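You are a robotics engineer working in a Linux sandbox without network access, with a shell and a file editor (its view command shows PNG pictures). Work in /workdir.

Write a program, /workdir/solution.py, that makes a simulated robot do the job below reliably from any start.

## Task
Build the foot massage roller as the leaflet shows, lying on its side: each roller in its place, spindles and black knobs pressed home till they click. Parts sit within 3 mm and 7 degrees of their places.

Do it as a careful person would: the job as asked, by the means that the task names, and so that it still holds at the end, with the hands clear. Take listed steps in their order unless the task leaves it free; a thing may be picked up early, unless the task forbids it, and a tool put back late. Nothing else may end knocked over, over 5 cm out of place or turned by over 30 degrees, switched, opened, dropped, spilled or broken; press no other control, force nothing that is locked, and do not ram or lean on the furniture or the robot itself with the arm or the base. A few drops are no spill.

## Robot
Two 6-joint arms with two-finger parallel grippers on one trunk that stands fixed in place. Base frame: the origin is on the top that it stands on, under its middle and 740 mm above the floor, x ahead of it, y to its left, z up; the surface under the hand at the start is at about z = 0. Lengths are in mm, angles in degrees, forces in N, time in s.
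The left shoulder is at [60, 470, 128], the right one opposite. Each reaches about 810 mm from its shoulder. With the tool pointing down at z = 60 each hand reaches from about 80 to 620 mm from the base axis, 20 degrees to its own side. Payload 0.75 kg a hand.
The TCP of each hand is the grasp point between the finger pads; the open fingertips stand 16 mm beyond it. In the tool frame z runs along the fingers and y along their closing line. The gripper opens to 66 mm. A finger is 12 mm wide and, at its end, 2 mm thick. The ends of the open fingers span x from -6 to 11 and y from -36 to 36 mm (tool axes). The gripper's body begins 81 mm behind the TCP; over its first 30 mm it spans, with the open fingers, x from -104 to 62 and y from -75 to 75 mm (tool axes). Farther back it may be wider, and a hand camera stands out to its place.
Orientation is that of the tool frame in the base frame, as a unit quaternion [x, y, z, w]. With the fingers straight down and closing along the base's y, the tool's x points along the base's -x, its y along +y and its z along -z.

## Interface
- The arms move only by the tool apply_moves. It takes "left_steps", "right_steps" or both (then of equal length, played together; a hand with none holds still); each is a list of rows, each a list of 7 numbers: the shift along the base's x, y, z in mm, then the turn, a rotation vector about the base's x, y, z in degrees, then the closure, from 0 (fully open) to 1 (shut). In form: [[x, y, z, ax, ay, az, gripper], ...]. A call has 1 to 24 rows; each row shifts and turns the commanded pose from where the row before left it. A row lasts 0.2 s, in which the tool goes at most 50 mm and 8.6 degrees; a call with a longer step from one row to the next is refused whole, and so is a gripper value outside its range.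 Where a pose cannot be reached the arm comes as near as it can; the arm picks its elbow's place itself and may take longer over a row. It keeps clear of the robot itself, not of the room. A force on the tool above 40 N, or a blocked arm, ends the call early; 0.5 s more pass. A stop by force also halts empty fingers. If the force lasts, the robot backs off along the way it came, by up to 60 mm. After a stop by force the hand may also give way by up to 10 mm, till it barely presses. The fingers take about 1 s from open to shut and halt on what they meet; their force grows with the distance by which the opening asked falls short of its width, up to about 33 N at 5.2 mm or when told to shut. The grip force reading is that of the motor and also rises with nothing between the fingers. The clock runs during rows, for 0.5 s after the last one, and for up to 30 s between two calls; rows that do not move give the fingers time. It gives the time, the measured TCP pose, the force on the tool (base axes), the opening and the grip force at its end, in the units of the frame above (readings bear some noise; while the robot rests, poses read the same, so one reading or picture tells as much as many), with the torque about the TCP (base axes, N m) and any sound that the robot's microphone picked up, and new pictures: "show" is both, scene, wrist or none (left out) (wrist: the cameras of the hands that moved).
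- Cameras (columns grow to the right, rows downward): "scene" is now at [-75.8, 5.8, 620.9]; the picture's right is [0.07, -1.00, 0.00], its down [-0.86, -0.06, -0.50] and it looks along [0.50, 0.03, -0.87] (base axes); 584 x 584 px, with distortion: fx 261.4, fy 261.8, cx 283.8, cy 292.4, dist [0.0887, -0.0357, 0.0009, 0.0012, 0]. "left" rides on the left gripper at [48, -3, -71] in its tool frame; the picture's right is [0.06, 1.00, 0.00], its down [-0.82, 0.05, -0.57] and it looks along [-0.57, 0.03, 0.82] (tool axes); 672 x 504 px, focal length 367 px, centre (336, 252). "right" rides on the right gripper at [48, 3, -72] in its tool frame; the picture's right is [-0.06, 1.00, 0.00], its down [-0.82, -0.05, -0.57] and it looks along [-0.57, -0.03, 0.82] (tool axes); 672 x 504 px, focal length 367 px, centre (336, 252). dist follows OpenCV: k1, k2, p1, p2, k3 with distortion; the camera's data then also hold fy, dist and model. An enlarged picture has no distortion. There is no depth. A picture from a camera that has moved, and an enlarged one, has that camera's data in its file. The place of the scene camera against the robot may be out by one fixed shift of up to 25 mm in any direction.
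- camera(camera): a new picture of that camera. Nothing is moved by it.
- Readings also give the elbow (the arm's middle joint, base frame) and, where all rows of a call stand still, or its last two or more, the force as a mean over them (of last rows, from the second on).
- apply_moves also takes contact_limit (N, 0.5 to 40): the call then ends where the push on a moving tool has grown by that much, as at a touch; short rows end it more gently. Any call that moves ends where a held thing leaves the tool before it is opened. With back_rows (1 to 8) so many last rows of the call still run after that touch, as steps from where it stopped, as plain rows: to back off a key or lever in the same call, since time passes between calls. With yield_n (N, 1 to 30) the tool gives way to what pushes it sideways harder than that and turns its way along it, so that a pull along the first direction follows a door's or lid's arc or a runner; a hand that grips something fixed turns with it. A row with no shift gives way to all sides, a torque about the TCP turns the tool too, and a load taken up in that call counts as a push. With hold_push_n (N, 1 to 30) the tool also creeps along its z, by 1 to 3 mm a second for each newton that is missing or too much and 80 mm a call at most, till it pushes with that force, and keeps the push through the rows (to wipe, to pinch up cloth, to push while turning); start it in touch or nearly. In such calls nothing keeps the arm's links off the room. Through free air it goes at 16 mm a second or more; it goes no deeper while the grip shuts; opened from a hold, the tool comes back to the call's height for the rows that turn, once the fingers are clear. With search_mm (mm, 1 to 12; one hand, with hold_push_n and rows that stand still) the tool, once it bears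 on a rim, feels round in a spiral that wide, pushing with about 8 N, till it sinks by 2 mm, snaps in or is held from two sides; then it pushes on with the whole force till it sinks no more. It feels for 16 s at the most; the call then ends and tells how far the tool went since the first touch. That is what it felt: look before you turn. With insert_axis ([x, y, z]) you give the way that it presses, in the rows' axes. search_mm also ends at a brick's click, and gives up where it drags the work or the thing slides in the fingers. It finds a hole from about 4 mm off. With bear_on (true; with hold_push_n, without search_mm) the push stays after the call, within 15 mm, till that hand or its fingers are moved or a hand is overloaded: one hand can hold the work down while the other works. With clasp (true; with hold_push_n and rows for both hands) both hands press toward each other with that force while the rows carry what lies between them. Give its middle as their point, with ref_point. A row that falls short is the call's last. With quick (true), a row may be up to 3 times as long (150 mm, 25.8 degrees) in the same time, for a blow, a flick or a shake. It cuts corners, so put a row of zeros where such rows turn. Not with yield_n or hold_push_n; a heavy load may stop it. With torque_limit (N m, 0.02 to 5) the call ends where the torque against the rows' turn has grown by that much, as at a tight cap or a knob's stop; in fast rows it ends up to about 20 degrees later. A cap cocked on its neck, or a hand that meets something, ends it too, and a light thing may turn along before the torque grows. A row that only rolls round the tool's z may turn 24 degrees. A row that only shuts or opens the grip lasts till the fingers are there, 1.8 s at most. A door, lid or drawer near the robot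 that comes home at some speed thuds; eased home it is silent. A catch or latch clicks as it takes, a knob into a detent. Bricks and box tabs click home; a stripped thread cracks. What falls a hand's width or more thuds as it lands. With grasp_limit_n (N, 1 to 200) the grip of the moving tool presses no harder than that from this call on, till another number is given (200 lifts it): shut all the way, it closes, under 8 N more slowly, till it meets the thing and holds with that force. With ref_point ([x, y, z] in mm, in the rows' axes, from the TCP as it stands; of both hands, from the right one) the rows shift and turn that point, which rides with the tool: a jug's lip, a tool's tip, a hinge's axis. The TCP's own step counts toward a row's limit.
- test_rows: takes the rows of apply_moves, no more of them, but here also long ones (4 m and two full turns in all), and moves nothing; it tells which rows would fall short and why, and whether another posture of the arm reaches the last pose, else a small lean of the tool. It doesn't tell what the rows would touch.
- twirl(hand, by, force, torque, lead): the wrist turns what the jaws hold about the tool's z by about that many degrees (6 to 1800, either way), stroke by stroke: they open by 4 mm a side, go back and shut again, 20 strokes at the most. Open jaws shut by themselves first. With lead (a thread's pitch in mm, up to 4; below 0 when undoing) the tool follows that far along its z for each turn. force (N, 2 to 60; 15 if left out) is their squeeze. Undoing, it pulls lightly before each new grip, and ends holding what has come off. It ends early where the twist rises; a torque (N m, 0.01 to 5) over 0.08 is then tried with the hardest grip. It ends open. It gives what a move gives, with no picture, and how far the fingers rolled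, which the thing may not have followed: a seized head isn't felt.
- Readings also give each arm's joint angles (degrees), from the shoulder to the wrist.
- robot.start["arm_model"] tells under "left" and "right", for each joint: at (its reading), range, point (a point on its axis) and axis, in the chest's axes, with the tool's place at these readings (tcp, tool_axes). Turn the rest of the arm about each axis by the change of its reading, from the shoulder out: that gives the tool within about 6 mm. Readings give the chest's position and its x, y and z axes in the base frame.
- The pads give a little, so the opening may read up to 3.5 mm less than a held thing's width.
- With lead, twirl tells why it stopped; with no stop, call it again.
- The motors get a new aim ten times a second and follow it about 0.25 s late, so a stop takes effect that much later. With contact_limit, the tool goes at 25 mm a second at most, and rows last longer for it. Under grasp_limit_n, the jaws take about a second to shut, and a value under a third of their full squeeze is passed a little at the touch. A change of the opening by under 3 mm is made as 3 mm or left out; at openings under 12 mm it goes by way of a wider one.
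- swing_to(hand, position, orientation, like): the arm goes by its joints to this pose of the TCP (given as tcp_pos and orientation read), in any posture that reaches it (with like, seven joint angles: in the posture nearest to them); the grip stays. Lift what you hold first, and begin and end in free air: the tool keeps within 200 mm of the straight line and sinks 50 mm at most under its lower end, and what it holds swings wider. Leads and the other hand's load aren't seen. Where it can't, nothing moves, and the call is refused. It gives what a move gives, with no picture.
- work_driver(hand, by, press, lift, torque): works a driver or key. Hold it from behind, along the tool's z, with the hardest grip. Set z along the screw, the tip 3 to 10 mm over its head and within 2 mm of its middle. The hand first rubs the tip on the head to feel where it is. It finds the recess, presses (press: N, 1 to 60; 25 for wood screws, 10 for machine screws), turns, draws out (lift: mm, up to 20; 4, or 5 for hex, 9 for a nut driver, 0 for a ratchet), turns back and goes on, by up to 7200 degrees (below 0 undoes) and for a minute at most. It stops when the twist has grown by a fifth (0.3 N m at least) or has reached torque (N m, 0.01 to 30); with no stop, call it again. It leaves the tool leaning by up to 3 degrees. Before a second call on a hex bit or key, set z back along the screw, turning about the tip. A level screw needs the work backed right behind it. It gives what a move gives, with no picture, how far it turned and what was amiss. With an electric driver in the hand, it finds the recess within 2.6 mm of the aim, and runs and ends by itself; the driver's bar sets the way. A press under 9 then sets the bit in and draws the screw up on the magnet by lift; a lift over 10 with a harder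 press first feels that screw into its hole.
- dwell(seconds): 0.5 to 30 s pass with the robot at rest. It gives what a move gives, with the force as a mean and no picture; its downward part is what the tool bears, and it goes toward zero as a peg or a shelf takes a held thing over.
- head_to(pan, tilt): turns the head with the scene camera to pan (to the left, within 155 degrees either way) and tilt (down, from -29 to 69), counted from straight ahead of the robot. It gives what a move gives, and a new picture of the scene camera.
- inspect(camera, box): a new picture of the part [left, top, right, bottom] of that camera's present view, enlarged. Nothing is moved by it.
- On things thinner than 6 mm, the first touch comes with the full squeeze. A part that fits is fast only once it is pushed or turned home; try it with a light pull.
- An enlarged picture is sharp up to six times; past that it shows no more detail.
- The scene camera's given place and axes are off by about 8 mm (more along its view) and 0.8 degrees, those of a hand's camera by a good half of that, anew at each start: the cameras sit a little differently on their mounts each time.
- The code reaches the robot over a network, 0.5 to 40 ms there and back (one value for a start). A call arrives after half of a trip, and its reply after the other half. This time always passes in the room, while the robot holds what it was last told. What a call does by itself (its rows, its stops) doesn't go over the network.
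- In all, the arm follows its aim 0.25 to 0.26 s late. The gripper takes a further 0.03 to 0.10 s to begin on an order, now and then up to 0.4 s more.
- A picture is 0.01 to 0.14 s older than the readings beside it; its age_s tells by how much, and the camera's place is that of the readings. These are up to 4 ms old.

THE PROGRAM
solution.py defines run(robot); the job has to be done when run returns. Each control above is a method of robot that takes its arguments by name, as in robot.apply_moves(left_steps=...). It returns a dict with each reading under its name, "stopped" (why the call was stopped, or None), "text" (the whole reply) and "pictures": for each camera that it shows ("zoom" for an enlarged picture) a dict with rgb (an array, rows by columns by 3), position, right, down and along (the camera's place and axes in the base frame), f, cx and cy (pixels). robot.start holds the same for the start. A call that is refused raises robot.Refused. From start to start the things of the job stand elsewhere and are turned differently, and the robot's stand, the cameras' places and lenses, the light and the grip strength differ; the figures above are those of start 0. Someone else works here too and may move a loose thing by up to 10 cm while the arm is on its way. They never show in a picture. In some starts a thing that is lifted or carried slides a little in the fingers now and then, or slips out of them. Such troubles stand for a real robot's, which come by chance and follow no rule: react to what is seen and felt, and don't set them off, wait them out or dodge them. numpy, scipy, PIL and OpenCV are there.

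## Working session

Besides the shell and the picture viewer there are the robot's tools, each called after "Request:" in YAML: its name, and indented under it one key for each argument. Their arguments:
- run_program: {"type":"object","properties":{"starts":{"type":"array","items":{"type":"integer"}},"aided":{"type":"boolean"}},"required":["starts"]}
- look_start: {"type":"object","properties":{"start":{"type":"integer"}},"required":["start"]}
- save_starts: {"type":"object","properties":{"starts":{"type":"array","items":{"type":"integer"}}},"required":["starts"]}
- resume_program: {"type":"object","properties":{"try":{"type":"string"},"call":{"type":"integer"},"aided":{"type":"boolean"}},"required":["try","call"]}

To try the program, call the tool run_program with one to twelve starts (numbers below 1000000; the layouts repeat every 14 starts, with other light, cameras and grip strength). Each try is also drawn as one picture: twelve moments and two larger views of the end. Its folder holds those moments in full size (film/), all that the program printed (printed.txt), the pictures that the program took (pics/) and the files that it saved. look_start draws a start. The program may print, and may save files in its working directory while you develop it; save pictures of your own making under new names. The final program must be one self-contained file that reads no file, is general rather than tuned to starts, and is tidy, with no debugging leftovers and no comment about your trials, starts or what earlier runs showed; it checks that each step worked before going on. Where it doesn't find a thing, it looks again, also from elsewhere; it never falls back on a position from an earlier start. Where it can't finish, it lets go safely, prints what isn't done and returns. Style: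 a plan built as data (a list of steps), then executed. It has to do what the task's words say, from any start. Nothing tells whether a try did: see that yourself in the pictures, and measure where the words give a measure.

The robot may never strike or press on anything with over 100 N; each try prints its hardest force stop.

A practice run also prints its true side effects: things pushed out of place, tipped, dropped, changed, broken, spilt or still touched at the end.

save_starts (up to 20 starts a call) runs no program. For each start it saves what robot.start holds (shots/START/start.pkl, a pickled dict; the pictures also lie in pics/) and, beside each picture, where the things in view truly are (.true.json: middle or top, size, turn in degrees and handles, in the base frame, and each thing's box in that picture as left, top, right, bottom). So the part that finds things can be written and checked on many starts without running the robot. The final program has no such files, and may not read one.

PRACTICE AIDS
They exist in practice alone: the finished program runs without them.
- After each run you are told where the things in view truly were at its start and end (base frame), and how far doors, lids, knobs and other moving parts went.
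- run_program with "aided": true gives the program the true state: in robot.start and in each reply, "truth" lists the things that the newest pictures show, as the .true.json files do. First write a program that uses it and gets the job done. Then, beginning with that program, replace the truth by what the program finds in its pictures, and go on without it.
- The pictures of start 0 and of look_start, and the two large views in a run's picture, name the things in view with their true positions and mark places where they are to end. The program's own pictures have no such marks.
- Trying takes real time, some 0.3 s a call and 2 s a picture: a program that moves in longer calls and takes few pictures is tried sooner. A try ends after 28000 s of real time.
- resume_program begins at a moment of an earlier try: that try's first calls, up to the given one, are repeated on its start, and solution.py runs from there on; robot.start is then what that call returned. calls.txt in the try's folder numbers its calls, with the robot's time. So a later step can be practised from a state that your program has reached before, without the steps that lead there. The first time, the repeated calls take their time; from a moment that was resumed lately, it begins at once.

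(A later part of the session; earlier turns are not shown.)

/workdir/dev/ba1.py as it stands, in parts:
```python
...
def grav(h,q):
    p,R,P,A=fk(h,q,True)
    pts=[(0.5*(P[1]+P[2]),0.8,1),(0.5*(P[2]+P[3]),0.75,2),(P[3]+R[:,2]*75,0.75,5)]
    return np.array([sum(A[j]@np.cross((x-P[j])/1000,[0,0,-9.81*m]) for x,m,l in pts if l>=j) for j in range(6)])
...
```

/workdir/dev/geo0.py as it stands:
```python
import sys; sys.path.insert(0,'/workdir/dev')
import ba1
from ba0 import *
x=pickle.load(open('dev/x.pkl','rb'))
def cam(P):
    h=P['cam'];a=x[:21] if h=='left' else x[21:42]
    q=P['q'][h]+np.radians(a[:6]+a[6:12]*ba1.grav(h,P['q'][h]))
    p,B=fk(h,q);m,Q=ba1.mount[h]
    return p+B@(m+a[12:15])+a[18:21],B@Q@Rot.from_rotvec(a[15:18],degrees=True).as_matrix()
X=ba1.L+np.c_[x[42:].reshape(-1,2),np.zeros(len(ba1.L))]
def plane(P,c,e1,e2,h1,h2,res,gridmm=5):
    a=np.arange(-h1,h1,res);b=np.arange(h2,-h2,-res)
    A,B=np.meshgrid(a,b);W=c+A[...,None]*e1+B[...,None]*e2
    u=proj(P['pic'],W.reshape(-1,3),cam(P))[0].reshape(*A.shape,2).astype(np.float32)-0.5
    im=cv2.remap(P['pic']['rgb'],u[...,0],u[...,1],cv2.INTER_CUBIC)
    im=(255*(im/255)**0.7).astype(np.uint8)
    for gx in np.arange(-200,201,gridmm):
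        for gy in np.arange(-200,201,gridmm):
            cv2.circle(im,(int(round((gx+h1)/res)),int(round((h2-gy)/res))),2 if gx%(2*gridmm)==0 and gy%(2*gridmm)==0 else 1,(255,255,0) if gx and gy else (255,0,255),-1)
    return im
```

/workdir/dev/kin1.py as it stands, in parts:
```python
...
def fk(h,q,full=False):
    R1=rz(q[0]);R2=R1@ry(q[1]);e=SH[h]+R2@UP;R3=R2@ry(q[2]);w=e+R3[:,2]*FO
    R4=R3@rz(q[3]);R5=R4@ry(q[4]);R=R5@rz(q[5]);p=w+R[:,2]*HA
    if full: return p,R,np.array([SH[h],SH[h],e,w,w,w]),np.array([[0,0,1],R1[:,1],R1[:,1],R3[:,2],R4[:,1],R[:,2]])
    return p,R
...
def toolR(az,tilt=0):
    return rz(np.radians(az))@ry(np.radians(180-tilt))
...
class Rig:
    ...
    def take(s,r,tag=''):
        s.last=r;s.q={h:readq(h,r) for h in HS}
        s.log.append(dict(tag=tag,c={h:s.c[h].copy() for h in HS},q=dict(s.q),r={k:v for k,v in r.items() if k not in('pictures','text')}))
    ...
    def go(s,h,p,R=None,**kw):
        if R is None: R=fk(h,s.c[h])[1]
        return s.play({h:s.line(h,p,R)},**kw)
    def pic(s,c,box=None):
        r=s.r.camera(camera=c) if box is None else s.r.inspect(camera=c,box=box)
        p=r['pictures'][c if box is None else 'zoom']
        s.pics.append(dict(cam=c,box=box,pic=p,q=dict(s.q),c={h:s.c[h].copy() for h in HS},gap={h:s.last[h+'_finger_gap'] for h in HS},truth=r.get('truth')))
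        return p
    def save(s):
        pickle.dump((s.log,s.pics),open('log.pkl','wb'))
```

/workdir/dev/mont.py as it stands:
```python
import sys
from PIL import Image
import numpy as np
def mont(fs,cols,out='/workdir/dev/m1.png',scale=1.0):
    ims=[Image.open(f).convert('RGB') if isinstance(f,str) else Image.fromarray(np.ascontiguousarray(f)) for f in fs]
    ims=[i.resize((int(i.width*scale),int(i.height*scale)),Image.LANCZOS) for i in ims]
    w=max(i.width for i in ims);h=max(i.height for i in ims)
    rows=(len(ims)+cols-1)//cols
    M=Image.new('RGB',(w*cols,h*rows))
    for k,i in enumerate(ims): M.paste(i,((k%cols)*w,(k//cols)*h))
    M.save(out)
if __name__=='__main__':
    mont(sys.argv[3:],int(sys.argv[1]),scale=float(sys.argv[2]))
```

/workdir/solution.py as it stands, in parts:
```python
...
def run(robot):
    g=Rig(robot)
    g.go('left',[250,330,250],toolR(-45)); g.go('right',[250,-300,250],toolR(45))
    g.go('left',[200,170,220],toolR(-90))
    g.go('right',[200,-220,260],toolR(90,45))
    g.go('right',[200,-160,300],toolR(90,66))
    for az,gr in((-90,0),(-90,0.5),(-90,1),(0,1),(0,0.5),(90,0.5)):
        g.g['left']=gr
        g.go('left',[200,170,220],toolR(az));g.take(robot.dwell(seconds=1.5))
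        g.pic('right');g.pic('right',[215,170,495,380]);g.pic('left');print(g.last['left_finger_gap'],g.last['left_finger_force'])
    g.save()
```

View /workdir/dev/m1.png

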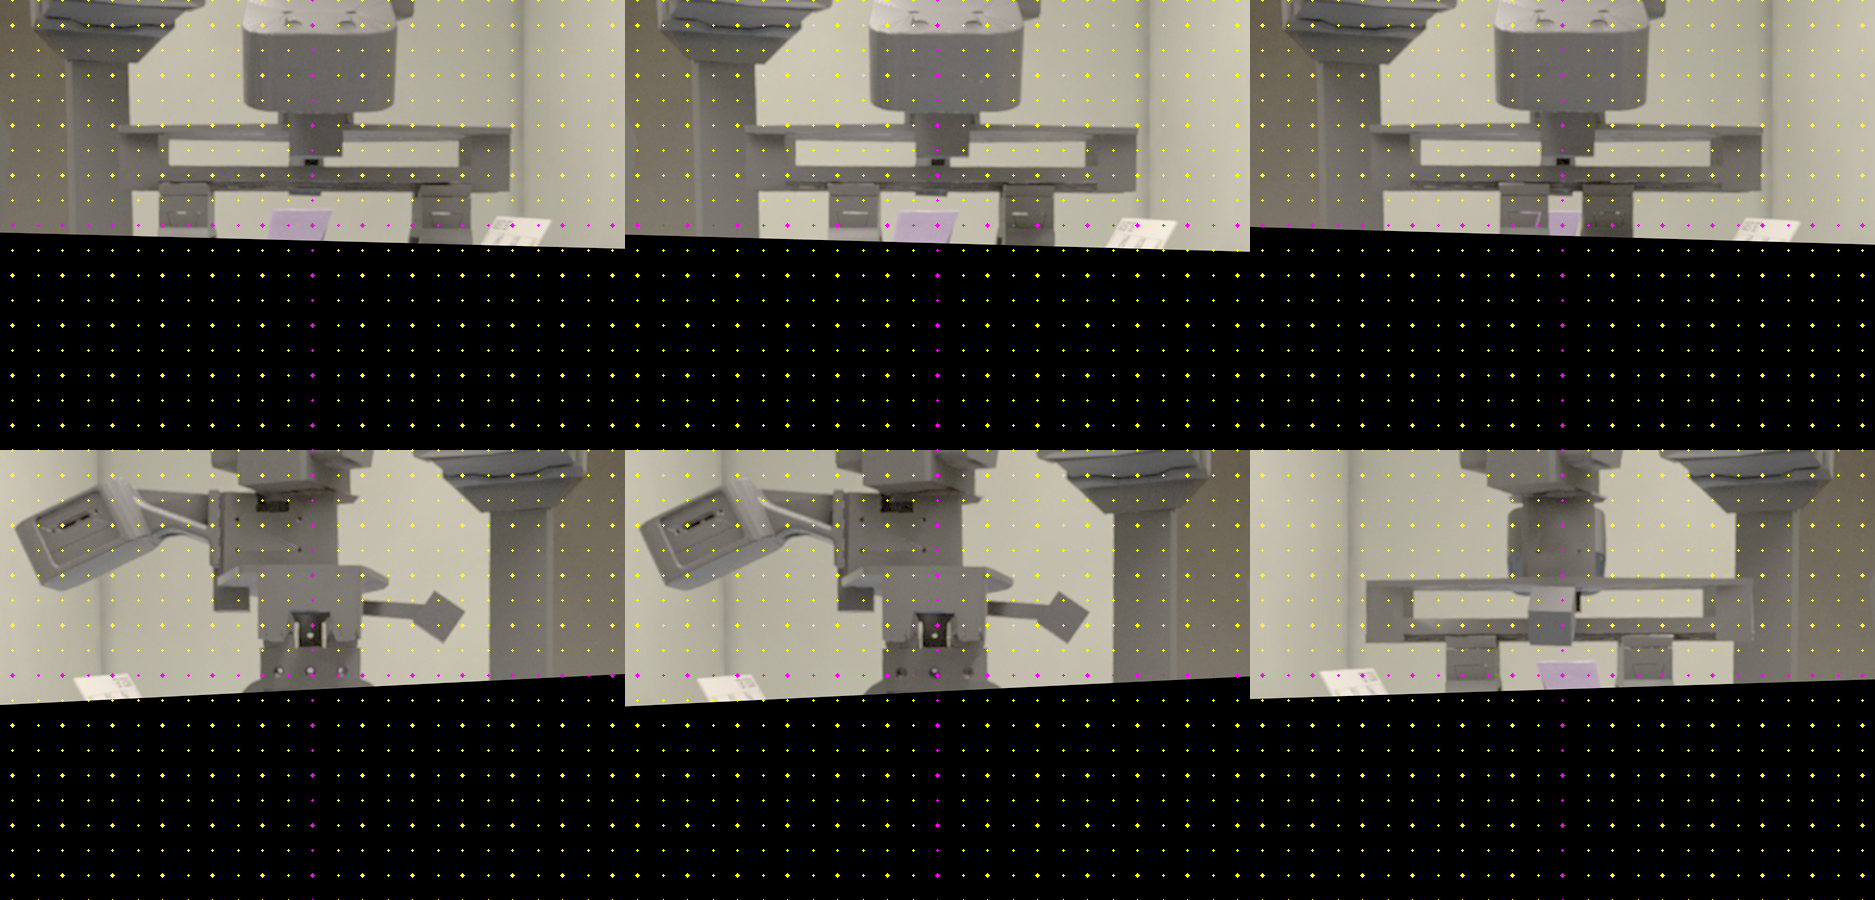

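```bash
cd /workdir; sed -i 's/\[215,170,495,380\]/[270,85,430,205]/' solution.py
```

```text
(no output)
```

Request:
run_program:
  starts: [5]

```text
start 5: the program ran to its end; ended at 31 s after 35 calls; force stops 0; side effects: none; picture: runs/009_start5/film.png
truly, at the start (base frame, mm): dark cheek middle [225.0, -6.0, 8.0], turned -79.0 degrees; pale cheek middle [102.0, -75.0, 7.0], turned -87.0 degrees; ball roller middle [196.0, 312.0, 18.0], turned -117.0 degrees; ribbed roller middle [43.0, 124.0, 18.0], turned -71.0 degrees; ball roller middle [194.0, 214.0, 18.0], turned -95.0 degrees; ribbed roller middle [194.0, -163.0, 18.0], turned -81.0 degrees; studded roller middle [21.0, 246.0, 18.0], turned -104.0 degrees; ribbed roller middle [126.0, 188.0, 18.0], turned -75.0 degrees; spool roller middle [29.0, -111.0, 27.0], turned -79.0 degrees; spool roller middle [222.0, -355.0, 27.0], turned -114.0 degrees; studded roller middle [57.0, -229.0, 18.0], turned -99.0 degrees; ball roller middle [187.0, -238.0, 18.0], turned -80.0 degrees; studded roller middle [205.0, -296.0, 18.0], turned -72.0 degrees; wooden spindle middle [330.0, 307.0, 78.0], turned -105.0 degrees; end knob middle [253.0, -191.0, 10.0], turned -76.0 degrees; wooden spindle middle [318.0, 265.0, 78.0], turned -105.0 degrees
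truly, at the end (base frame, mm): dark cheek middle [225.0, -6.0, 8.0], turned -79.0 degrees; pale cheek middle [102.0, -75.0, 7.0], turned -87.0 degrees; ball roller middle [196.0, 312.0, 18.0], turned -117.0 degrees; ribbed roller middle [43.0, 124.0, 18.0], turned -71.0 degrees; ball roller middle [194.0, 214.0, 18.0], turned -95.0 degrees; ribbed roller middle [194.0, -163.0, 18.0], turned -81.0 degrees; studded roller middle [21.0, 246.0, 18.0], turned -104.0 degrees; ribbed roller middle [126.0, 188.0, 18.0], turned -75.0 degrees; spool roller middle [29.0, -111.0, 27.0], turned -79.0 degrees; spool roller middle [222.0, -355.0, 27.0], turned -114.0 degrees; studded roller middle [57.0, -229.0, 18.0], turned -99.0 degrees; ball roller middle [187.0, -238.0, 18.0], turned -80.0 degrees; studded roller middle [205.0, -296.0, 18.0], turned -72.0 degrees; wooden spindle middle [330.0, 307.0, 78.0], turned -105.0 degrees; end knob middle [253.0, -191.0, 10.0], turned -76.0 degrees; wooden spindle middle [318.0, 265.0, 78.0], turned -105.0 degrees
65.9 0.0
33.1 0.0
0.0 20.8
0.0 20.8
33.1 0.1
33.1 0.0
```

```bash
cd /workdir; python3 - <<'EOF' 2>&1 | tail -1
import sys; sys.path.insert(0,'dev')
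from geo0 import *
log,pics=pickle.load(open('runs/009_start5/log.pkl','rb'))
ims=[]
for k in range(6):
    P=pics[3*k+1];q=P['q']['left'];a=x[:21]
    p,B=fk('left',q+np.radians(a[:6]+a[6:12]*ba1.grav('left',q)));p=p+a[18:21]
    e1=B[:,1] if k<3 or k==5 else B[:,0]
    Q=dict(P);Q['pic']=dict(P['pic']);Q['pic']['rgb']=(255*(P['pic']['rgb']/255)**0.6).astype(np.uint8)
    ims.append(plane(Q,p-B[:,2]*30,e1,-B[:,2],62,55,0.2,5))
mont(ims,3)
EOF
```

```text
right [ 47.71   2.52 -71.15 -26.88 -28.51  90.18] [0.16 0.26 0.16 0.04 0.03 0.03]
```

View /workdir/dev/m1.png

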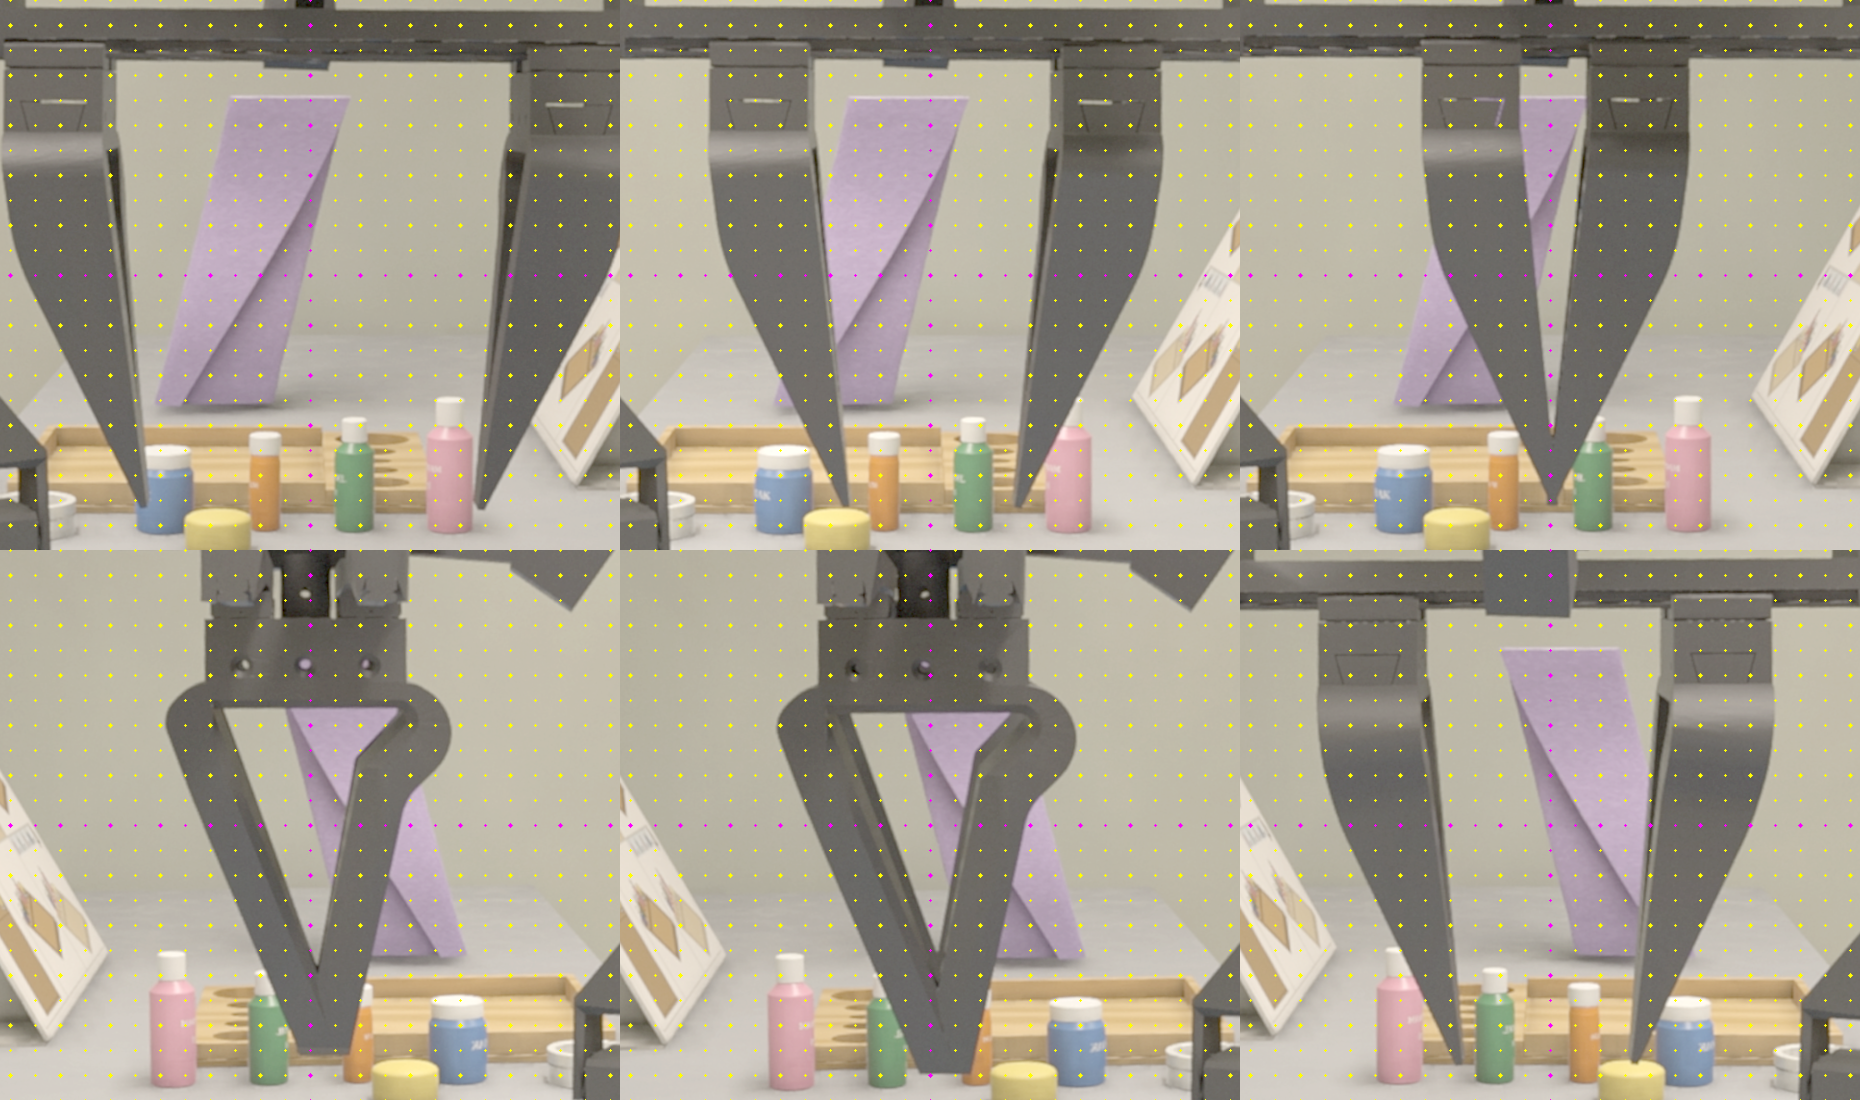

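```bash
cd /workdir
cat dev/kin1.py > solution.py; cat >> solution.py <<'EOF'
import cv2
def run(robot):
    g=Rig(robot)
    g.go('right',[300,-450,260],toolR(5)); g.go('left',[300,450,260],toolR(-5))
    back=robot.start['truth'][0]['yaw']>0 or abs(robot.start['truth'][0]['yaw'])>170
    def box(P,X,s):
        x=np.array([P['right'],P['down'],P['along']])@(np.array(X)-P['position'])
        u=cv2.projectPoints(x[None],np.zeros(3),np.zeros(3),np.array([[P['f'],0,P['cx']],[0,P['fy'],P['cy']],[0,0,1]]),P['dist'])[0].ravel()
        s=s*P['f']/x[2]/2
        return [int(np.clip(v,0,584)) for v in(u[0]-s,u[1]-s,u[0]+s,u[1]+s)]
    P=robot.head_to(pan=150 if back else 0,tilt=65 if back else 40)['pictures']['scene']
    g.pic('scene',box(P,[-250,0,130] if back else [470,0,130],560))
    robot.head_to(pan=0,tilt=64)
    P=g.pic('scene')
    for x in(300,30):
        for y in(290,0,-290): g.pic('scene',box(P,[x,y,0],370))
    for h,sg in(('left',1),('right',-1)):
        poses=[([200,130,200],-70,0),([190,110,200],-115,0),([190,90,200],-25,0),([190,60,200],-70,12),([170,230,200],-80,0),([170,150,190],-190,0),([180,20,140],-80,15),([180,30,110],-100,0),([200,130,200],-70,0)]
        for p,az,t in poses:
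            g.go(h,[p[0],p[1]*sg,p[2]],toolR(az*sg,t)); g.take(robot.dwell(seconds=0.5)); g.pic(h)
        g.go(h,[300,450*sg,260],toolR(-5*sg))
    g.save()
EOF
```

```text
(no output)
```

Request:
run_program:
  starts: [14,15,16,17,18,20,21,22,24,25,26,27]
  aided: true

```text
start 14: the program ran to its end; ended at 71 s after 68 calls; force stops 0; side effects: none; picture: runs/010_start14/film.png
truly, at the start (base frame, mm): dark cheek middle [242.0, 9.0, 8.0], turned -96.0 degrees; pale cheek middle [130.0, 3.0, 7.0], turned -86.0 degrees; ball roller middle [153.0, 160.0, 18.0], turned -69.0 degrees; ribbed roller middle [81.0, 200.0, 18.0], turned -96.0 degrees; ball roller middle [183.0, 381.0, 18.0], turned -92.0 degrees; ribbed roller middle [235.0, -130.0, 18.0], turned -108.0 degrees; studded roller middle [55.0, 262.0, 18.0], turned -114.0 degrees; ribbed roller middle [248.0, 189.0, 18.0], turned -68.0 degrees; spool roller middle [99.0, -160.0, 27.0], turned -112.0 degrees; spool roller middle [127.0, -300.0, 27.0], turned -117.0 degrees; studded roller middle [-15.0, -129.0, 18.0], turned -88.0 degrees; ball roller middle [251.0, -198.0, 18.0], turned -98.0 degrees; studded roller middle [183.0, -234.0, 18.0], turned -85.0 degrees; wooden spindle middle [349.0, 325.0, 78.0], turned -94.0 degrees; end knob middle [352.0, -104.0, 10.0], turned -111.0 degrees; wooden spindle middle [346.0, 281.0, 78.0], turned -94.0 degrees
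truly, at the end (base frame, mm): dark cheek middle [242.0, 9.0, 8.0], turned -96.0 degrees; pale cheek middle [130.0, 3.0, 7.0], turned -86.0 degrees; ball roller middle [153.0, 160.0, 18.0], turned -69.0 degrees; ribbed roller middle [81.0, 200.0, 18.0], turned -96.0 degrees; ball roller middle [183.0, 381.0, 18.0], turned -92.0 degrees; ribbed roller middle [235.0, -130.0, 18.0], turned -108.0 degrees; studded roller middle [55.0, 262.0, 18.0], turned -114.0 degrees; ribbed roller middle [248.0, 189.0, 18.0], turned -68.0 degrees; spool roller middle [99.0, -160.0, 27.0], turned -112.0 degrees; spool roller middle [127.0, -300.0, 27.0], turned -117.0 degrees; studded roller middle [-15.0, -129.0, 18.0], turned -88.0 degrees; ball roller middle [251.0, -198.0, 18.0], turned -98.0 degrees; studded roller middle [183.0, -234.0, 18.0], turned -85.0 degrees; wooden spindle middle [349.0, 325.0, 78.0], turned -94.0 degrees; end knob middle [352.0, -104.0, 10.0], turned -111.0 degrees; wooden spindle middle [346.0, 281.0, 78.0], turned -94.0 degrees

start 15: the program ran to its end; ended at 70 s after 68 calls; force stops 0; side effects: none; picture: runs/010_start15/film.png
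truly, at the start (base frame, mm): dark cheek middle [234.0, -5.0, 8.0], turned -96.0 degrees; pale cheek middle [97.0, 17.0, 7.0], turned -93.0 degrees; ball roller middle [110.0, 186.0, 18.0], turned -108.0 degrees; ribbed roller middle [207.0, 135.0, 18.0], turned -69.0 degrees; ball roller middle [122.0, 342.0, 18.0], turned -106.0 degrees; ribbed roller middle [232.0, -159.0, 18.0], turned -125.0 degrees; studded roller middle [133.0, 274.0, 18.0], turned -88.0 degrees; ribbed roller middle [209.0, 206.0, 18.0], turned -101.0 degrees; spool roller middle [96.0, -164.0, 27.0], turned -81.0 degrees; spool roller middle [17.0, -277.0, 27.0], turned -117.0 degrees; studded roller middle [10.0, -111.0, 18.0], turned -114.0 degrees; ball roller middle [190.0, -235.0, 18.0], turned -101.0 degrees; studded roller middle [181.0, -322.0, 18.0], turned -88.0 degrees; wooden spindle middle [299.0, 300.0, 78.0], turned -80.0 degrees; end knob middle [368.0, -61.0, 10.0], turned -115.0 degrees; wooden spindle middle [306.0, 257.0, 78.0], turned -80.0 degrees
truly, at the end (base frame, mm): dark cheek middle [234.0, -5.0, 8.0], turned -96.0 degrees; pale cheek middle [97.0, 17.0, 7.0], turned -93.0 degrees; ball roller middle [110.0, 186.0, 18.0], turned -108.0 degrees; ribbed roller middle [207.0, 135.0, 18.0], turned -69.0 degrees; ball roller middle [122.0, 342.0, 18.0], turned -106.0 degrees; ribbed roller middle [232.0, -159.0, 18.0], turned -125.0 degrees; studded roller middle [133.0, 274.0, 18.0], turned -88.0 degrees; ribbed roller middle [209.0, 206.0, 18.0], turned -101.0 degrees; spool roller middle [96.0, -164.0, 27.0], turned -81.0 degrees; spool roller middle [17.0, -277.0, 27.0], turned -117.0 degrees; studded roller middle [10.0, -111.0, 18.0], turned -114.0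 degrees; ball roller middle [190.0, -235.0, 18.0], turned -101.0 degrees; studded roller middle [181.0, -322.0, 18.0], turned -88.0 degrees; wooden spindle middle [299.0, 300.0, 78.0], turned -80.0 degrees; end knob middle [368.0, -61.0, 10.0], turned -115.0 degrees; wooden spindle middle [306.0, 257.0, 78.0], turned -80.0 degrees

start 16: the program ran to its end; ended at 71 s after 68 calls; force stops 0; side effects: none; picture: runs/010_start16/film.png
truly, at the start (base frame, mm): dark cheek middle [198.0, 13.0, 8.0], turned -83.0 degrees; pale cheek middle [107.0, 42.0, 7.0], turned -86.0 degrees; ball roller middle [279.0, 300.0, 18.0], turned -83.0 degrees; ribbed roller middle [113.0, 208.0, 18.0], turned -92.0 degrees; ball roller middle [22.0, 303.0, 18.0], turned -117.0 degrees; ribbed roller middle [222.0, -154.0, 18.0], turned -80.0 degrees; studded roller middle [170.0, 279.0, 18.0], turned -99.0 degrees; ribbed roller middle [211.0, 157.0, 18.0], turned -67.0 degrees; spool roller middle [156.0, -137.0, 27.0], turned -83.0 degrees; spool roller middle [130.0, -323.0, 27.0], turned -114.0 degrees; studded roller middle [73.0, -242.0, 18.0], turned -89.0 degrees; ball roller middle [240.0, -224.0, 18.0], turned -72.0 degrees; studded roller middle [227.0, -342.0, 18.0], turned -82.0 degrees; wooden spindle middle [361.0, 348.0, 78.0], turned -92.0 degrees; end knob middle [339.0, -48.0, 10.0], turned -85.0 degrees; wooden spindle middle [360.0, 304.0, 78.0], turned -92.0 degrees
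truly, at the end (base frame, mm): dark cheek middle [198.0, 13.0, 8.0], turned -83.0 degrees; pale cheek middle [107.0, 42.0, 7.0], turned -86.0 degrees; ball roller middle [279.0, 300.0, 18.0], turned -83.0 degrees; ribbed roller middle [113.0, 208.0, 18.0], turned -92.0 degrees; ball roller middle [22.0, 303.0, 18.0], turned -117.0 degrees; ribbed roller middle [222.0, -154.0, 18.0], turned -80.0 degrees; studded roller middle [170.0, 279.0, 18.0], turned -99.0 degrees; ribbed roller middle [211.0, 157.0, 18.0], turned -67.0 degrees; spool roller middle [156.0, -137.0, 27.0], turned -83.0 degrees; spool roller middle [130.0, -323.0, 27.0], turned -114.0 degrees; studded roller middle [73.0, -242.0, 18.0], turned -89.0 degrees; ball roller middle [240.0, -224.0, 18.0], turned -72.0 degrees; studded roller middle [227.0, -342.0, 18.0], turned -82.0 degrees; wooden spindle middle [361.0, 348.0, 78.0], turned -92.0 degrees; end knob middle [339.0, -48.0, 10.0], turned -85.0 degrees; wooden spindle middle [360.0, 304.0, 78.0], turned -92.0 degrees

start 17: the program ran to its end; ended at 72 s after 68 calls; force stops 0; side effects: none; picture: runs/010_start17/film.png
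truly, at the start (base frame, mm): dark cheek middle [234.0, 12.0, 8.0], turned -101.0 degrees; pale cheek middle [107.0, -9.0, 7.0], turned -90.0 degrees; ball roller middle [187.0, 201.0, 18.0], turned -66.0 degrees; ribbed roller middle [85.0, 186.0, 18.0], turned -112.0 degrees; ball roller middle [231.0, 357.0, 18.0], turned -76.0 degrees; ribbed roller middle [185.0, -156.0, 18.0], turned -82.0 degrees; studded roller middle [187.0, 280.0, 18.0], turned -112.0 degrees; ribbed roller middle [264.0, 161.0, 18.0], turned -69.0 degrees; spool roller middle [69.0, -153.0, 27.0], turned -62.0 degrees; spool roller middle [41.0, -253.0, 27.0], turned -57.0 degrees; studded roller middle [147.0, -235.0, 18.0], turned -97.0 degrees; ball roller middle [244.0, -216.0, 18.0], turned -75.0 degrees; studded roller middle [201.0, -299.0, 18.0], turned -93.0 degrees; wooden spindle middle [338.0, 345.0, 78.0], turned -92.0 degrees; end knob middle [327.0, -132.0, 10.0], turned -96.0 degrees; wooden spindle middle [337.0, 301.0, 78.0], turned -92.0 degrees
truly, at the end (base frame, mm): dark cheek middle [234.0, 12.0, 8.0], turned -101.0 degrees; pale cheek middle [107.0, -9.0, 7.0], turned -90.0 degrees; ball roller middle [187.0, 201.0, 18.0], turned -66.0 degrees; ribbed roller middle [85.0, 186.0, 18.0], turned -112.0 degrees; ball roller middle [231.0, 357.0, 18.0], turned -76.0 degrees; ribbed roller middle [185.0, -156.0, 18.0], turned -82.0 degrees; studded roller middle [187.0, 280.0, 18.0], turned -112.0 degrees; ribbed roller middle [264.0, 161.0, 18.0], turned -69.0 degrees; spool roller middle [69.0, -153.0, 27.0], turned -62.0 degrees; spool roller middle [41.0, -253.0, 27.0], turned -57.0 degrees; studded roller middle [147.0, -235.0, 18.0], turned -97.0 degrees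; ball roller middle [244.0, -216.0, 18.0], turned -75.0 degrees; studded roller middle [201.0, -299.0, 18.0], turned -93.0 degrees; wooden spindle middle [338.0, 345.0, 78.0], turned -92.0 degrees; end knob middle [327.0, -132.0, 10.0], turned -96.0 degrees; wooden spindle middle [337.0, 301.0, 78.0], turned -92.0 degrees

start 18: the program ran to its end; ended at 70 s after 68 calls; force stops 0; side effects: none; picture: runs/010_start18/film.png
truly, at the start (base frame, mm): dark cheek middle [124.0, 24.0, 8.0], turned 92.0 degrees; pale cheek middle [292.0, -45.0, 7.0], turned 90.0 degrees; ball roller middle [170.0, -227.0, 18.0], turned 66.0 degrees; ribbed roller middle [191.0, -50.0, 18.0], turned 82.0 degrees; ball roller middle [170.0, -301.0, 18.0], turned 121.0 degrees; ribbed roller middle [200.0, 80.0, 18.0], turned 68.0 degrees; studded roller middle [256.0, -254.0, 18.0], turned 87.0 degrees; ribbed roller middle [148.0, -126.0, 18.0], turned 96.0 degrees; spool roller middle [276.0, 178.0, 27.0], turned 116.0 degrees; spool roller middle [198.0, 361.0, 27.0], turned 75.0 degrees; studded roller middle [340.0, 234.0, 18.0], turned 92.0 degrees; ball roller middle [172.0, 183.0, 18.0], turned 84.0 degrees; studded roller middle [100.0, 326.0, 18.0], turned 87.0 degrees; wooden spindle middle [76.0, -274.0, 78.0], turned 104.0 degrees; end knob middle [19.0, 177.0, 10.0], turned 86.0 degrees; wooden spindle middle [65.0, -231.0, 78.0], turned 104.0 degrees
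truly, at the end (base frame, mm): dark cheek middle [124.0, 24.0, 8.0], turned 92.0 degrees; pale cheek middle [292.0, -45.0, 7.0], turned 90.0 degrees; ball roller middle [170.0, -227.0, 18.0], turned 66.0 degrees; ribbed roller middle [191.0, -50.0, 18.0], turned 82.0 degrees; ball roller middle [170.0, -301.0, 18.0], turned 121.0 degrees; ribbed roller middle [200.0, 80.0, 18.0], turned 68.0 degrees; studded roller middle [256.0, -254.0, 18.0], turned 87.0 degrees; ribbed roller middle [148.0, -126.0, 18.0], turned 96.0 degrees; spool roller middle [276.0, 178.0, 27.0], turned 116.0 degrees; spool roller middle [198.0, 361.0, 27.0], turned 75.0 degrees; studded roller middle [340.0, 234.0, 18.0], turned 92.0 degrees; ball roller middle [172.0, 183.0, 18.0], turned 84.0 degrees; studded roller middle [100.0, 326.0, 18.0], turned 87.0 degrees; wooden spindle middle [76.0, -274.0, 78.0], turned 104.0 degrees; end knob middle [19.0, 177.0, 10.0], turned 86.0 degrees; wooden spindle middle [65.0, -231.0, 78.0], turned 104.0 degrees

start 20: the program ran to its end; ended at 70 s after 68 calls; force stops 0; side effects: none; picture: runs/010_start20/film.png
truly, at the start (base frame, mm): dark cheek middle [268.0, 44.0, 8.0], turned -94.0 degrees; pale cheek middle [161.0, 43.0, 7.0], turned -102.0 degrees; ball roller middle [218.0, 285.0, 18.0], turned -105.0 degrees; ribbed roller middle [66.0, 182.0, 18.0], turned -115.0 degrees; ball roller middle [23.0, 298.0, 18.0], turned -107.0 degrees; ribbed roller middle [235.0, -139.0, 18.0], turned -108.0 degrees; studded roller middle [138.0, 263.0, 18.0], turned -63.0 degrees; ribbed roller middle [180.0, 200.0, 18.0], turned -97.0 degrees; spool roller middle [8.0, -95.0, 27.0], turned -64.0 degrees; spool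 roller middle [156.0, -309.0, 27.0], turned -106.0 degrees; studded roller middle [126.0, -106.0, 18.0], turned -61.0 degrees; ball roller middle [205.0, -202.0, 18.0], turned -92.0 degrees; studded roller middle [105.0, -231.0, 18.0], turned -53.0 degrees; wooden spindle middle [322.0, 372.0, 78.0], turned -103.0 degrees; end knob middle [311.0, -87.0, 10.0], turned -96.0 degrees; wooden spindle middle [312.0, 329.0, 78.0], turned -103.0 degrees
truly, at the end (base frame, mm): dark cheek middle [268.0, 44.0, 8.0], turned -94.0 degrees; pale cheek middle [161.0, 43.0, 7.0], turned -102.0 degrees; ball roller middle [218.0, 285.0, 18.0], turned -105.0 degrees; ribbed roller middle [66.0, 182.0, 18.0], turned -115.0 degrees; ball roller middle [23.0, 298.0, 18.0], turned -107.0 degrees; ribbed roller middle [235.0, -139.0, 18.0], turned -108.0 degrees; studded roller middle [138.0, 263.0, 18.0], turned -63.0 degrees; ribbed roller middle [180.0, 200.0, 18.0], turned -97.0 degrees; spool roller middle [8.0, -95.0, 27.0], turned -64.0 degrees; spool roller middle [156.0, -309.0, 27.0], turned -106.0 degrees; studded roller middle [126.0, -106.0, 18.0], turned -61.0 degrees; ball roller middle [205.0, -202.0, 18.0], turned -92.0 degrees; studded roller middle [105.0, -231.0, 18.0], turned -53.0 degrees; wooden spindle middle [322.0, 372.0, 78.0], turned -103.0 degrees; end knob middle [311.0, -87.0, 10.0], turned -96.0 degrees; wooden spindle middle [312.0, 329.0, 78.0], turned -103.0 degrees

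start 21: the program ran to its end; ended at 71 s after 68 calls; force stops 0; side effects: none; picture: runs/010_start21/film.png
truly, at the start (base frame, mm): dark cheek middle [209.0, -1.0, 8.0], turned -81.0 degrees; pale cheek middle [101.0, 18.0, 7.0], turned -91.0 degrees; ball roller middle [205.0, 254.0, 18.0], turned -116.0 degrees; ribbed roller middle [64.0, 176.0, 18.0], turned -95.0 degrees; ball roller middle [30.0, 260.0, 18.0], turned -122.0 degrees; ribbed roller middle [126.0, -155.0, 18.0], turned -88.0 degrees; studded roller middle [166.0, 328.0, 18.0], turned -107.0 degrees; ribbed roller middle [211.0, 171.0, 18.0], turned -75.0 degrees; spool roller middle [27.0, -100.0, 27.0], turned -102.0 degrees; spool roller middle [-2.0, -276.0, 27.0], turned -124.0 degrees; studded roller middle [52.0, -192.0, 18.0], turned -96.0 degrees; ball roller middle [224.0, -216.0, 18.0], turned -106.0 degrees; studded roller middle [353.0, -258.0, 18.0], turned -65.0 degrees; wooden spindle middle [343.0, 213.0, 78.0], turned -107.0 degrees; end knob middle [304.0, -37.0, 10.0], turned -82.0 degrees; wooden spindle middle [330.0, 171.0, 78.0], turned -107.0 degrees
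truly, at the end (base frame, mm): dark cheek middle [209.0, -1.0, 8.0], turned -81.0 degrees; pale cheek middle [101.0, 18.0, 7.0], turned -91.0 degrees; ball roller middle [205.0, 254.0, 18.0], turned -116.0 degrees; ribbed roller middle [64.0, 176.0, 18.0], turned -95.0 degrees; ball roller middle [30.0, 260.0, 18.0], turned -122.0 degrees; ribbed roller middle [126.0, -155.0, 18.0], turned -88.0 degrees; studded roller middle [166.0, 328.0, 18.0], turned -107.0 degrees; ribbed roller middle [211.0, 171.0, 18.0], turned -75.0 degrees; spool roller middle [27.0, -100.0, 27.0], turned -102.0 degrees; spool roller middle [-2.0, -276.0, 27.0], turned -124.0 degrees; studded roller middle [52.0, -192.0, 18.0], turned -96.0 degrees; ball roller middle [224.0, -216.0, 18.0], turned -106.0 degrees; studded roller middle [353.0, -258.0, 18.0], turned -65.0 degrees; wooden spindle middle [343.0, 213.0, 78.0], turned -107.0 degrees; end knob middle [304.0, -37.0, 10.0], turned -82.0 degrees; wooden spindle middle [330.0, 171.0, 78.0], turned -107.0 degrees

start 22: the program ran to its end; ended at 69 s after 68 calls; force stops 0; side effects: none; picture: runs/010_start22/film.png
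truly, at the start (base frame, mm): dark cheek middle [268.0, 9.0, 8.0], turned -85.0 degrees; pale cheek middle [120.0, 44.0, 7.0], turned -84.0 degrees; ball roller middle [190.0, 253.0, 18.0], turned -98.0 degrees; ribbed roller middle [125.0, 189.0, 18.0], turned -97.0 degrees; ball roller middle [124.0, 348.0, 18.0], turned -73.0 degrees; ribbed roller middle [205.0, -148.0, 18.0], turned -113.0 degrees; studded roller middle [85.0, 280.0, 18.0], turned -81.0 degrees; ribbed roller middle [194.0, 188.0, 18.0], turned -105.0 degrees; spool roller middle [96.0, -119.0, 27.0], turned -69.0 degrees; spool roller middle [121.0, -337.0, 27.0], turned -59.0 degrees; studded roller middle [26.0, -198.0, 18.0], turned -101.0 degrees; ball roller middle [184.0, -235.0, 18.0], turned -86.0 degrees; studded roller middle [215.0, -317.0, 18.0], turned -66.0 degrees; wooden spindle middle [342.0, 302.0, 78.0], turned -117.0 degrees; end knob middle [202.0, -48.0, 10.0], turned -67.0 degrees; wooden spindle middle [322.0, 263.0, 78.0], turned -117.0 degrees
truly, at the end (base frame, mm): dark cheek middle [268.0, 9.0, 8.0], turned -85.0 degrees; pale cheek middle [120.0, 44.0, 7.0], turned -84.0 degrees; ball roller middle [190.0, 253.0, 18.0], turned -98.0 degrees; ribbed roller middle [125.0, 189.0, 18.0], turned -97.0 degrees; ball roller middle [124.0, 348.0, 18.0], turned -73.0 degrees; ribbed roller middle [205.0, -148.0, 18.0], turned -113.0 degrees; studded roller middle [85.0, 280.0, 18.0], turned -81.0 degrees; ribbed roller middle [194.0, 188.0, 18.0], turned -105.0 degrees; spool roller middle [96.0, -119.0, 27.0], turned -69.0 degrees; spool roller middle [121.0, -337.0, 27.0], turned -59.0 degrees; studded roller middle [26.0, -198.0, 18.0], turned -101.0 degrees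; ball roller middle [184.0, -235.0, 18.0], turned -86.0 degrees; studded roller middle [215.0, -317.0, 18.0], turned -66.0 degrees; wooden spindle middle [342.0, 302.0, 78.0], turned -117.0 degrees; end knob middle [202.0, -48.0, 10.0], turned -67.0 degrees; wooden spindle middle [322.0, 263.0, 78.0], turned -117.0 degrees

start 24: the program ran to its end; ended at 69 s after 68 calls; force stops 0; side effects: none; picture: runs/010_start24/film.png
truly, at the start (base frame, mm): dark cheek middle [214.0, 143.0, 8.0], turned -122.0 degrees; pale cheek middle [89.0, 149.0, 7.0], turned -88.0 degrees; ball roller middle [199.0, 380.0, 18.0], turned -72.0 degrees; ribbed roller middle [131.0, 289.0, 18.0], turned -90.0 degrees; ball roller middle [227.0, 466.0, 18.0], turned -76.0 degrees; ribbed roller middle [191.0, -44.0, 18.0], turned -69.0 degrees; studded roller middle [64.0, 301.0, 18.0], turned -66.0 degrees; ribbed roller middle [216.0, 291.0, 18.0], turned -67.0 degrees; spool roller middle [97.0, -11.0, 27.0], turned -96.0 degrees; spool roller middle [90.0, -225.0, 27.0], turned -55.0 degrees; studded roller middle [24.0, -102.0, 18.0], turned -112.0 degrees; ball roller middle [219.0, -120.0, 18.0], turned -71.0 degrees; studded roller middle [107.0, -92.0, 18.0], turned -125.0 degrees; wooden spindle middle [361.0, 454.0, 78.0], turned -90.0 degrees; end knob middle [345.0, 71.0, 10.0], turned -109.0 degrees; wooden spindle middle [361.0, 410.0, 78.0], turned -90.0 degrees
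truly, at the end (base frame, mm): dark cheek middle [214.0, 143.0, 8.0], turned -122.0 degrees; pale cheek middle [89.0, 149.0, 7.0], turned -88.0 degrees; ball roller middle [199.0, 380.0, 18.0], turned -72.0 degrees; ribbed roller middle [131.0, 289.0, 18.0], turned -90.0 degrees; ball roller middle [227.0, 466.0, 18.0], turned -76.0 degrees; ribbed roller middle [191.0, -44.0, 18.0], turned -69.0 degrees; studded roller middle [64.0, 301.0, 18.0], turned -66.0 degrees; ribbed roller middle [216.0, 291.0, 18.0], turned -67.0 degrees; spool roller middle [97.0, -11.0, 27.0], turned -96.0 degrees; spool roller middle [90.0, -225.0, 27.0], turned -55.0 degrees; studded roller middle [24.0, -102.0, 18.0], turned -112.0 degrees; ball roller middle [219.0, -120.0, 18.0], turned -71.0 degrees; studded roller middle [107.0, -92.0, 18.0], turned -125.0 degrees; wooden spindle middle [361.0, 454.0, 78.0], turned -90.0 degrees; end knob middle [345.0, 71.0, 10.0], turned -109.0 degrees; wooden spindle middle [361.0, 410.0, 78.0], turned -90.0 degrees

start 25: the program ran to its end; ended at 68 s after 68 calls; force stops 0; side effects: none; picture: runs/010_start25/film.png
truly, at the start (base frame, mm): dark cheek middle [186.0, -20.0, 8.0], turned -103.0 degrees; pale cheek middle [90.0, -25.0, 7.0], turned -90.0 degrees; ball roller middle [201.0, 245.0, 18.0], turned -75.0 degrees; ribbed roller middle [90.0, 162.0, 18.0], turned -95.0 degrees; ball roller middle [31.0, 291.0, 18.0], turned -117.0 degrees; ribbed roller middle [288.0, -88.0, 18.0], turned -91.0 degrees; studded roller middle [122.0, 242.0, 18.0], turned -125.0 degrees; ribbed roller middle [211.0, 142.0, 18.0], turned -81.0 degrees; spool roller middle [17.0, -95.0, 27.0], turned -84.0 degrees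; spool roller middle [18.0, -313.0, 27.0], turned -81.0 degrees; studded roller middle [-7.0, -198.0, 18.0], turned -115.0 degrees; ball roller middle [243.0, -259.0, 18.0], turned -63.0 degrees; studded roller middle [122.0, -301.0, 18.0], turned -74.0 degrees; wooden spindle middle [298.0, 210.0, 78.0], turned -73.0 degrees; end knob middle [386.0, -147.0, 10.0], turned -90.0 degrees; wooden spindle middle [310.0, 168.0, 78.0], turned -73.0 degrees
truly, at the end (base frame, mm): dark cheek middle [186.0, -20.0, 8.0], turned -103.0 degrees; pale cheek middle [90.0, -25.0, 7.0], turned -90.0 degrees; ball roller middle [201.0, 245.0, 18.0], turned -75.0 degrees; ribbed roller middle [90.0, 162.0, 18.0], turned -95.0 degrees; ball roller middle [31.0, 291.0, 18.0], turned -117.0 degrees; ribbed roller middle [288.0, -88.0, 18.0], turned -91.0 degrees; studded roller middle [122.0, 242.0, 18.0], turned -125.0 degrees; ribbed roller middle [211.0, 142.0, 18.0], turned -81.0 degrees; spool roller middle [17.0, -95.0, 27.0], turned -84.0 degrees; spool roller middle [18.0, -313.0, 27.0], turned -81.0 degrees; studded roller middle [-7.0, -198.0, 18.0], turned -115.0 degrees; ball roller middle [243.0, -259.0, 18.0], turned -63.0 degrees; studded roller middle [122.0, -301.0, 18.0], turned -74.0 degrees; wooden spindle middle [298.0, 210.0, 78.0], turned -73.0 degrees; end knob middle [386.0, -147.0, 10.0], turned -90.0 degrees; wooden spindle middle [310.0, 168.0, 78.0], turned -73.0 degrees

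start 26: the program ran to its end; ended at 69 s after 68 calls; force stops 0; side effects: none; picture: runs/010_start26/film.png
truly, at the start (base frame, mm): dark cheek middle [234.0, -39.0, 8.0], turned -105.0 degrees; pale cheek middle [116.0, -11.0, 7.0], turned -76.0 degrees; ball roller middle [230.0, 110.0, 18.0], turned -76.0 degrees; ribbed roller middle [100.0, 166.0, 18.0], turned -109.0 degrees; ball roller middle [48.0, 230.0, 18.0], turned -84.0 degrees; ribbed roller middle [339.0, -67.0, 18.0], turned -55.0 degrees; studded roller middle [135.0, 257.0, 18.0], turned -54.0 degrees; ribbed roller middle [320.0, 126.0, 18.0], turned -92.0 degrees; spool roller middle [24.0, -126.0, 27.0], turned -87.0 degrees; spool roller middle [4.0, -244.0, 27.0], turned -91.0 degrees; studded roller middle [139.0, -158.0, 18.0], turned -94.0 degrees; ball roller middle [225.0, -213.0, 18.0], turned -104.0 degrees; studded roller middle [83.0, -269.0, 18.0], turned -124.0 degrees; wooden spindle middle [307.0, 323.0, 78.0], turned -70.0 degrees; end knob middle [172.0, -223.0, 10.0], turned -67.0 degrees; wooden spindle middle [322.0, 281.0, 78.0], turned -70.0 degrees
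truly, at the end (base frame, mm): dark cheek middle [234.0, -39.0, 8.0], turned -105.0 degrees; pale cheek middle [116.0, -11.0, 7.0], turned -76.0 degrees; ball roller middle [230.0, 110.0, 18.0], turned -76.0 degrees; ribbed roller middle [100.0, 166.0, 18.0], turned -109.0 degrees; ball roller middle [48.0, 230.0, 18.0], turned -84.0 degrees; ribbed roller middle [339.0, -67.0, 18.0], turned -55.0 degrees; studded roller middle [135.0, 257.0, 18.0], turned -54.0 degrees; ribbed roller middle [320.0, 126.0, 18.0], turned -92.0 degrees; spool roller middle [24.0, -126.0, 27.0], turned -87.0 degrees; spool roller middle [4.0, -244.0, 27.0], turned -91.0 degrees; studded roller middle [139.0, -158.0, 18.0], turned -94.0 degrees; ball roller middle [225.0, -213.0, 18.0], turned -104.0 degrees; studded roller middle [83.0, -269.0, 18.0], turned -124.0 degrees; wooden spindle middle [307.0, 323.0, 78.0], turned -70.0 degrees; end knob middle [172.0, -223.0, 10.0], turned -67.0 degrees; wooden spindle middle [322.0, 281.0, 78.0], turned -70.0 degrees

start 27: the program ran to its end; ended at 73 s after 68 calls; force stops 0; side effects: none; picture: runs/010_start27/film.png
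truly, at the start (base frame, mm): dark cheek middle [146.0, -2.0, 8.0], turned 88.0 degrees; pale cheek middle [253.0, -5.0, 7.0], turned 107.0 degrees; ball roller middle [127.0, -222.0, 18.0], turned 109.0 degrees; ribbed roller middle [236.0, -148.0, 18.0], turned 56.0 degrees; ball roller middle [252.0, -278.0, 18.0], turned 90.0 degrees; ribbed roller middle [193.0, 182.0, 18.0], turned 120.0 degrees; studded roller middle [306.0, -218.0, 18.0], turned 98.0 degrees; ribbed roller middle [77.0, -55.0, 18.0], turned 94.0 degrees; spool roller middle [358.0, 80.0, 27.0], turned 95.0 degrees; spool roller middle [245.0, 332.0, 27.0], turned 123.0 degrees; studded roller middle [98.0, 272.0, 18.0], turned 80.0 degrees; ball roller middle [126.0, 153.0, 18.0], turned 125.0 degrees; studded roller middle [236.0, 254.0, 18.0], turned 121.0 degrees; wooden spindle middle [40.0, -256.0, 78.0], turned 90.0 degrees; end knob middle [75.0, 80.0, 10.0], turned 63.0 degrees; wooden spindle middle [40.0, -212.0, 78.0], turned 90.0 degrees
truly, at the end (base frame, mm): dark cheek middle [146.0, -2.0, 8.0], turned 88.0 degrees; pale cheek middle [253.0, -5.0, 7.0], turned 107.0 degrees; ball roller middle [127.0, -222.0, 18.0], turned 109.0 degrees; ribbed roller middle [236.0, -148.0, 18.0], turned 56.0 degrees; ball roller middle [252.0, -278.0, 18.0], turned 90.0 degrees; ribbed roller middle [193.0, 182.0, 18.0], turned 120.0 degrees; studded roller middle [306.0, -218.0, 18.0], turned 98.0 degrees; ribbed roller middle [77.0, -55.0, 18.0], turned 94.0 degrees; spool roller middle [358.0, 80.0, 27.0], turned 95.0 degrees; spool roller middle [245.0, 332.0, 27.0], turned 123.0 degrees; studded roller middle [98.0, 272.0, 18.0], turned 80.0 degrees; ball roller middle [126.0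, 153.0, 18.0], turned 125.0 degrees; studded roller middle [236.0, 254.0, 18.0], turned 121.0 degrees; wooden spindle middle [40.0, -256.0, 78.0], turned 90.0 degrees; end knob middle [75.0, 80.0, 10.0], turned 63.0 degrees; wooden spindle middle [40.0, -212.0, 78.0], turned 90.0 degrees
```

```bash
cd /workdir; python3 - <<'EOF'
import sys,glob; sys.path.insert(0,'dev')
from ba0 import *
ims=[];ims2=[]
for f in sorted(glob.glob('runs/010_*/log.pkl')):
    log,pics=pickle.load(open(f,'rb'));ims.append(pics[0]['pic']['rgb'])
mont(ims,4,scale=0.85)
EOF
```

```text
(no output)
```

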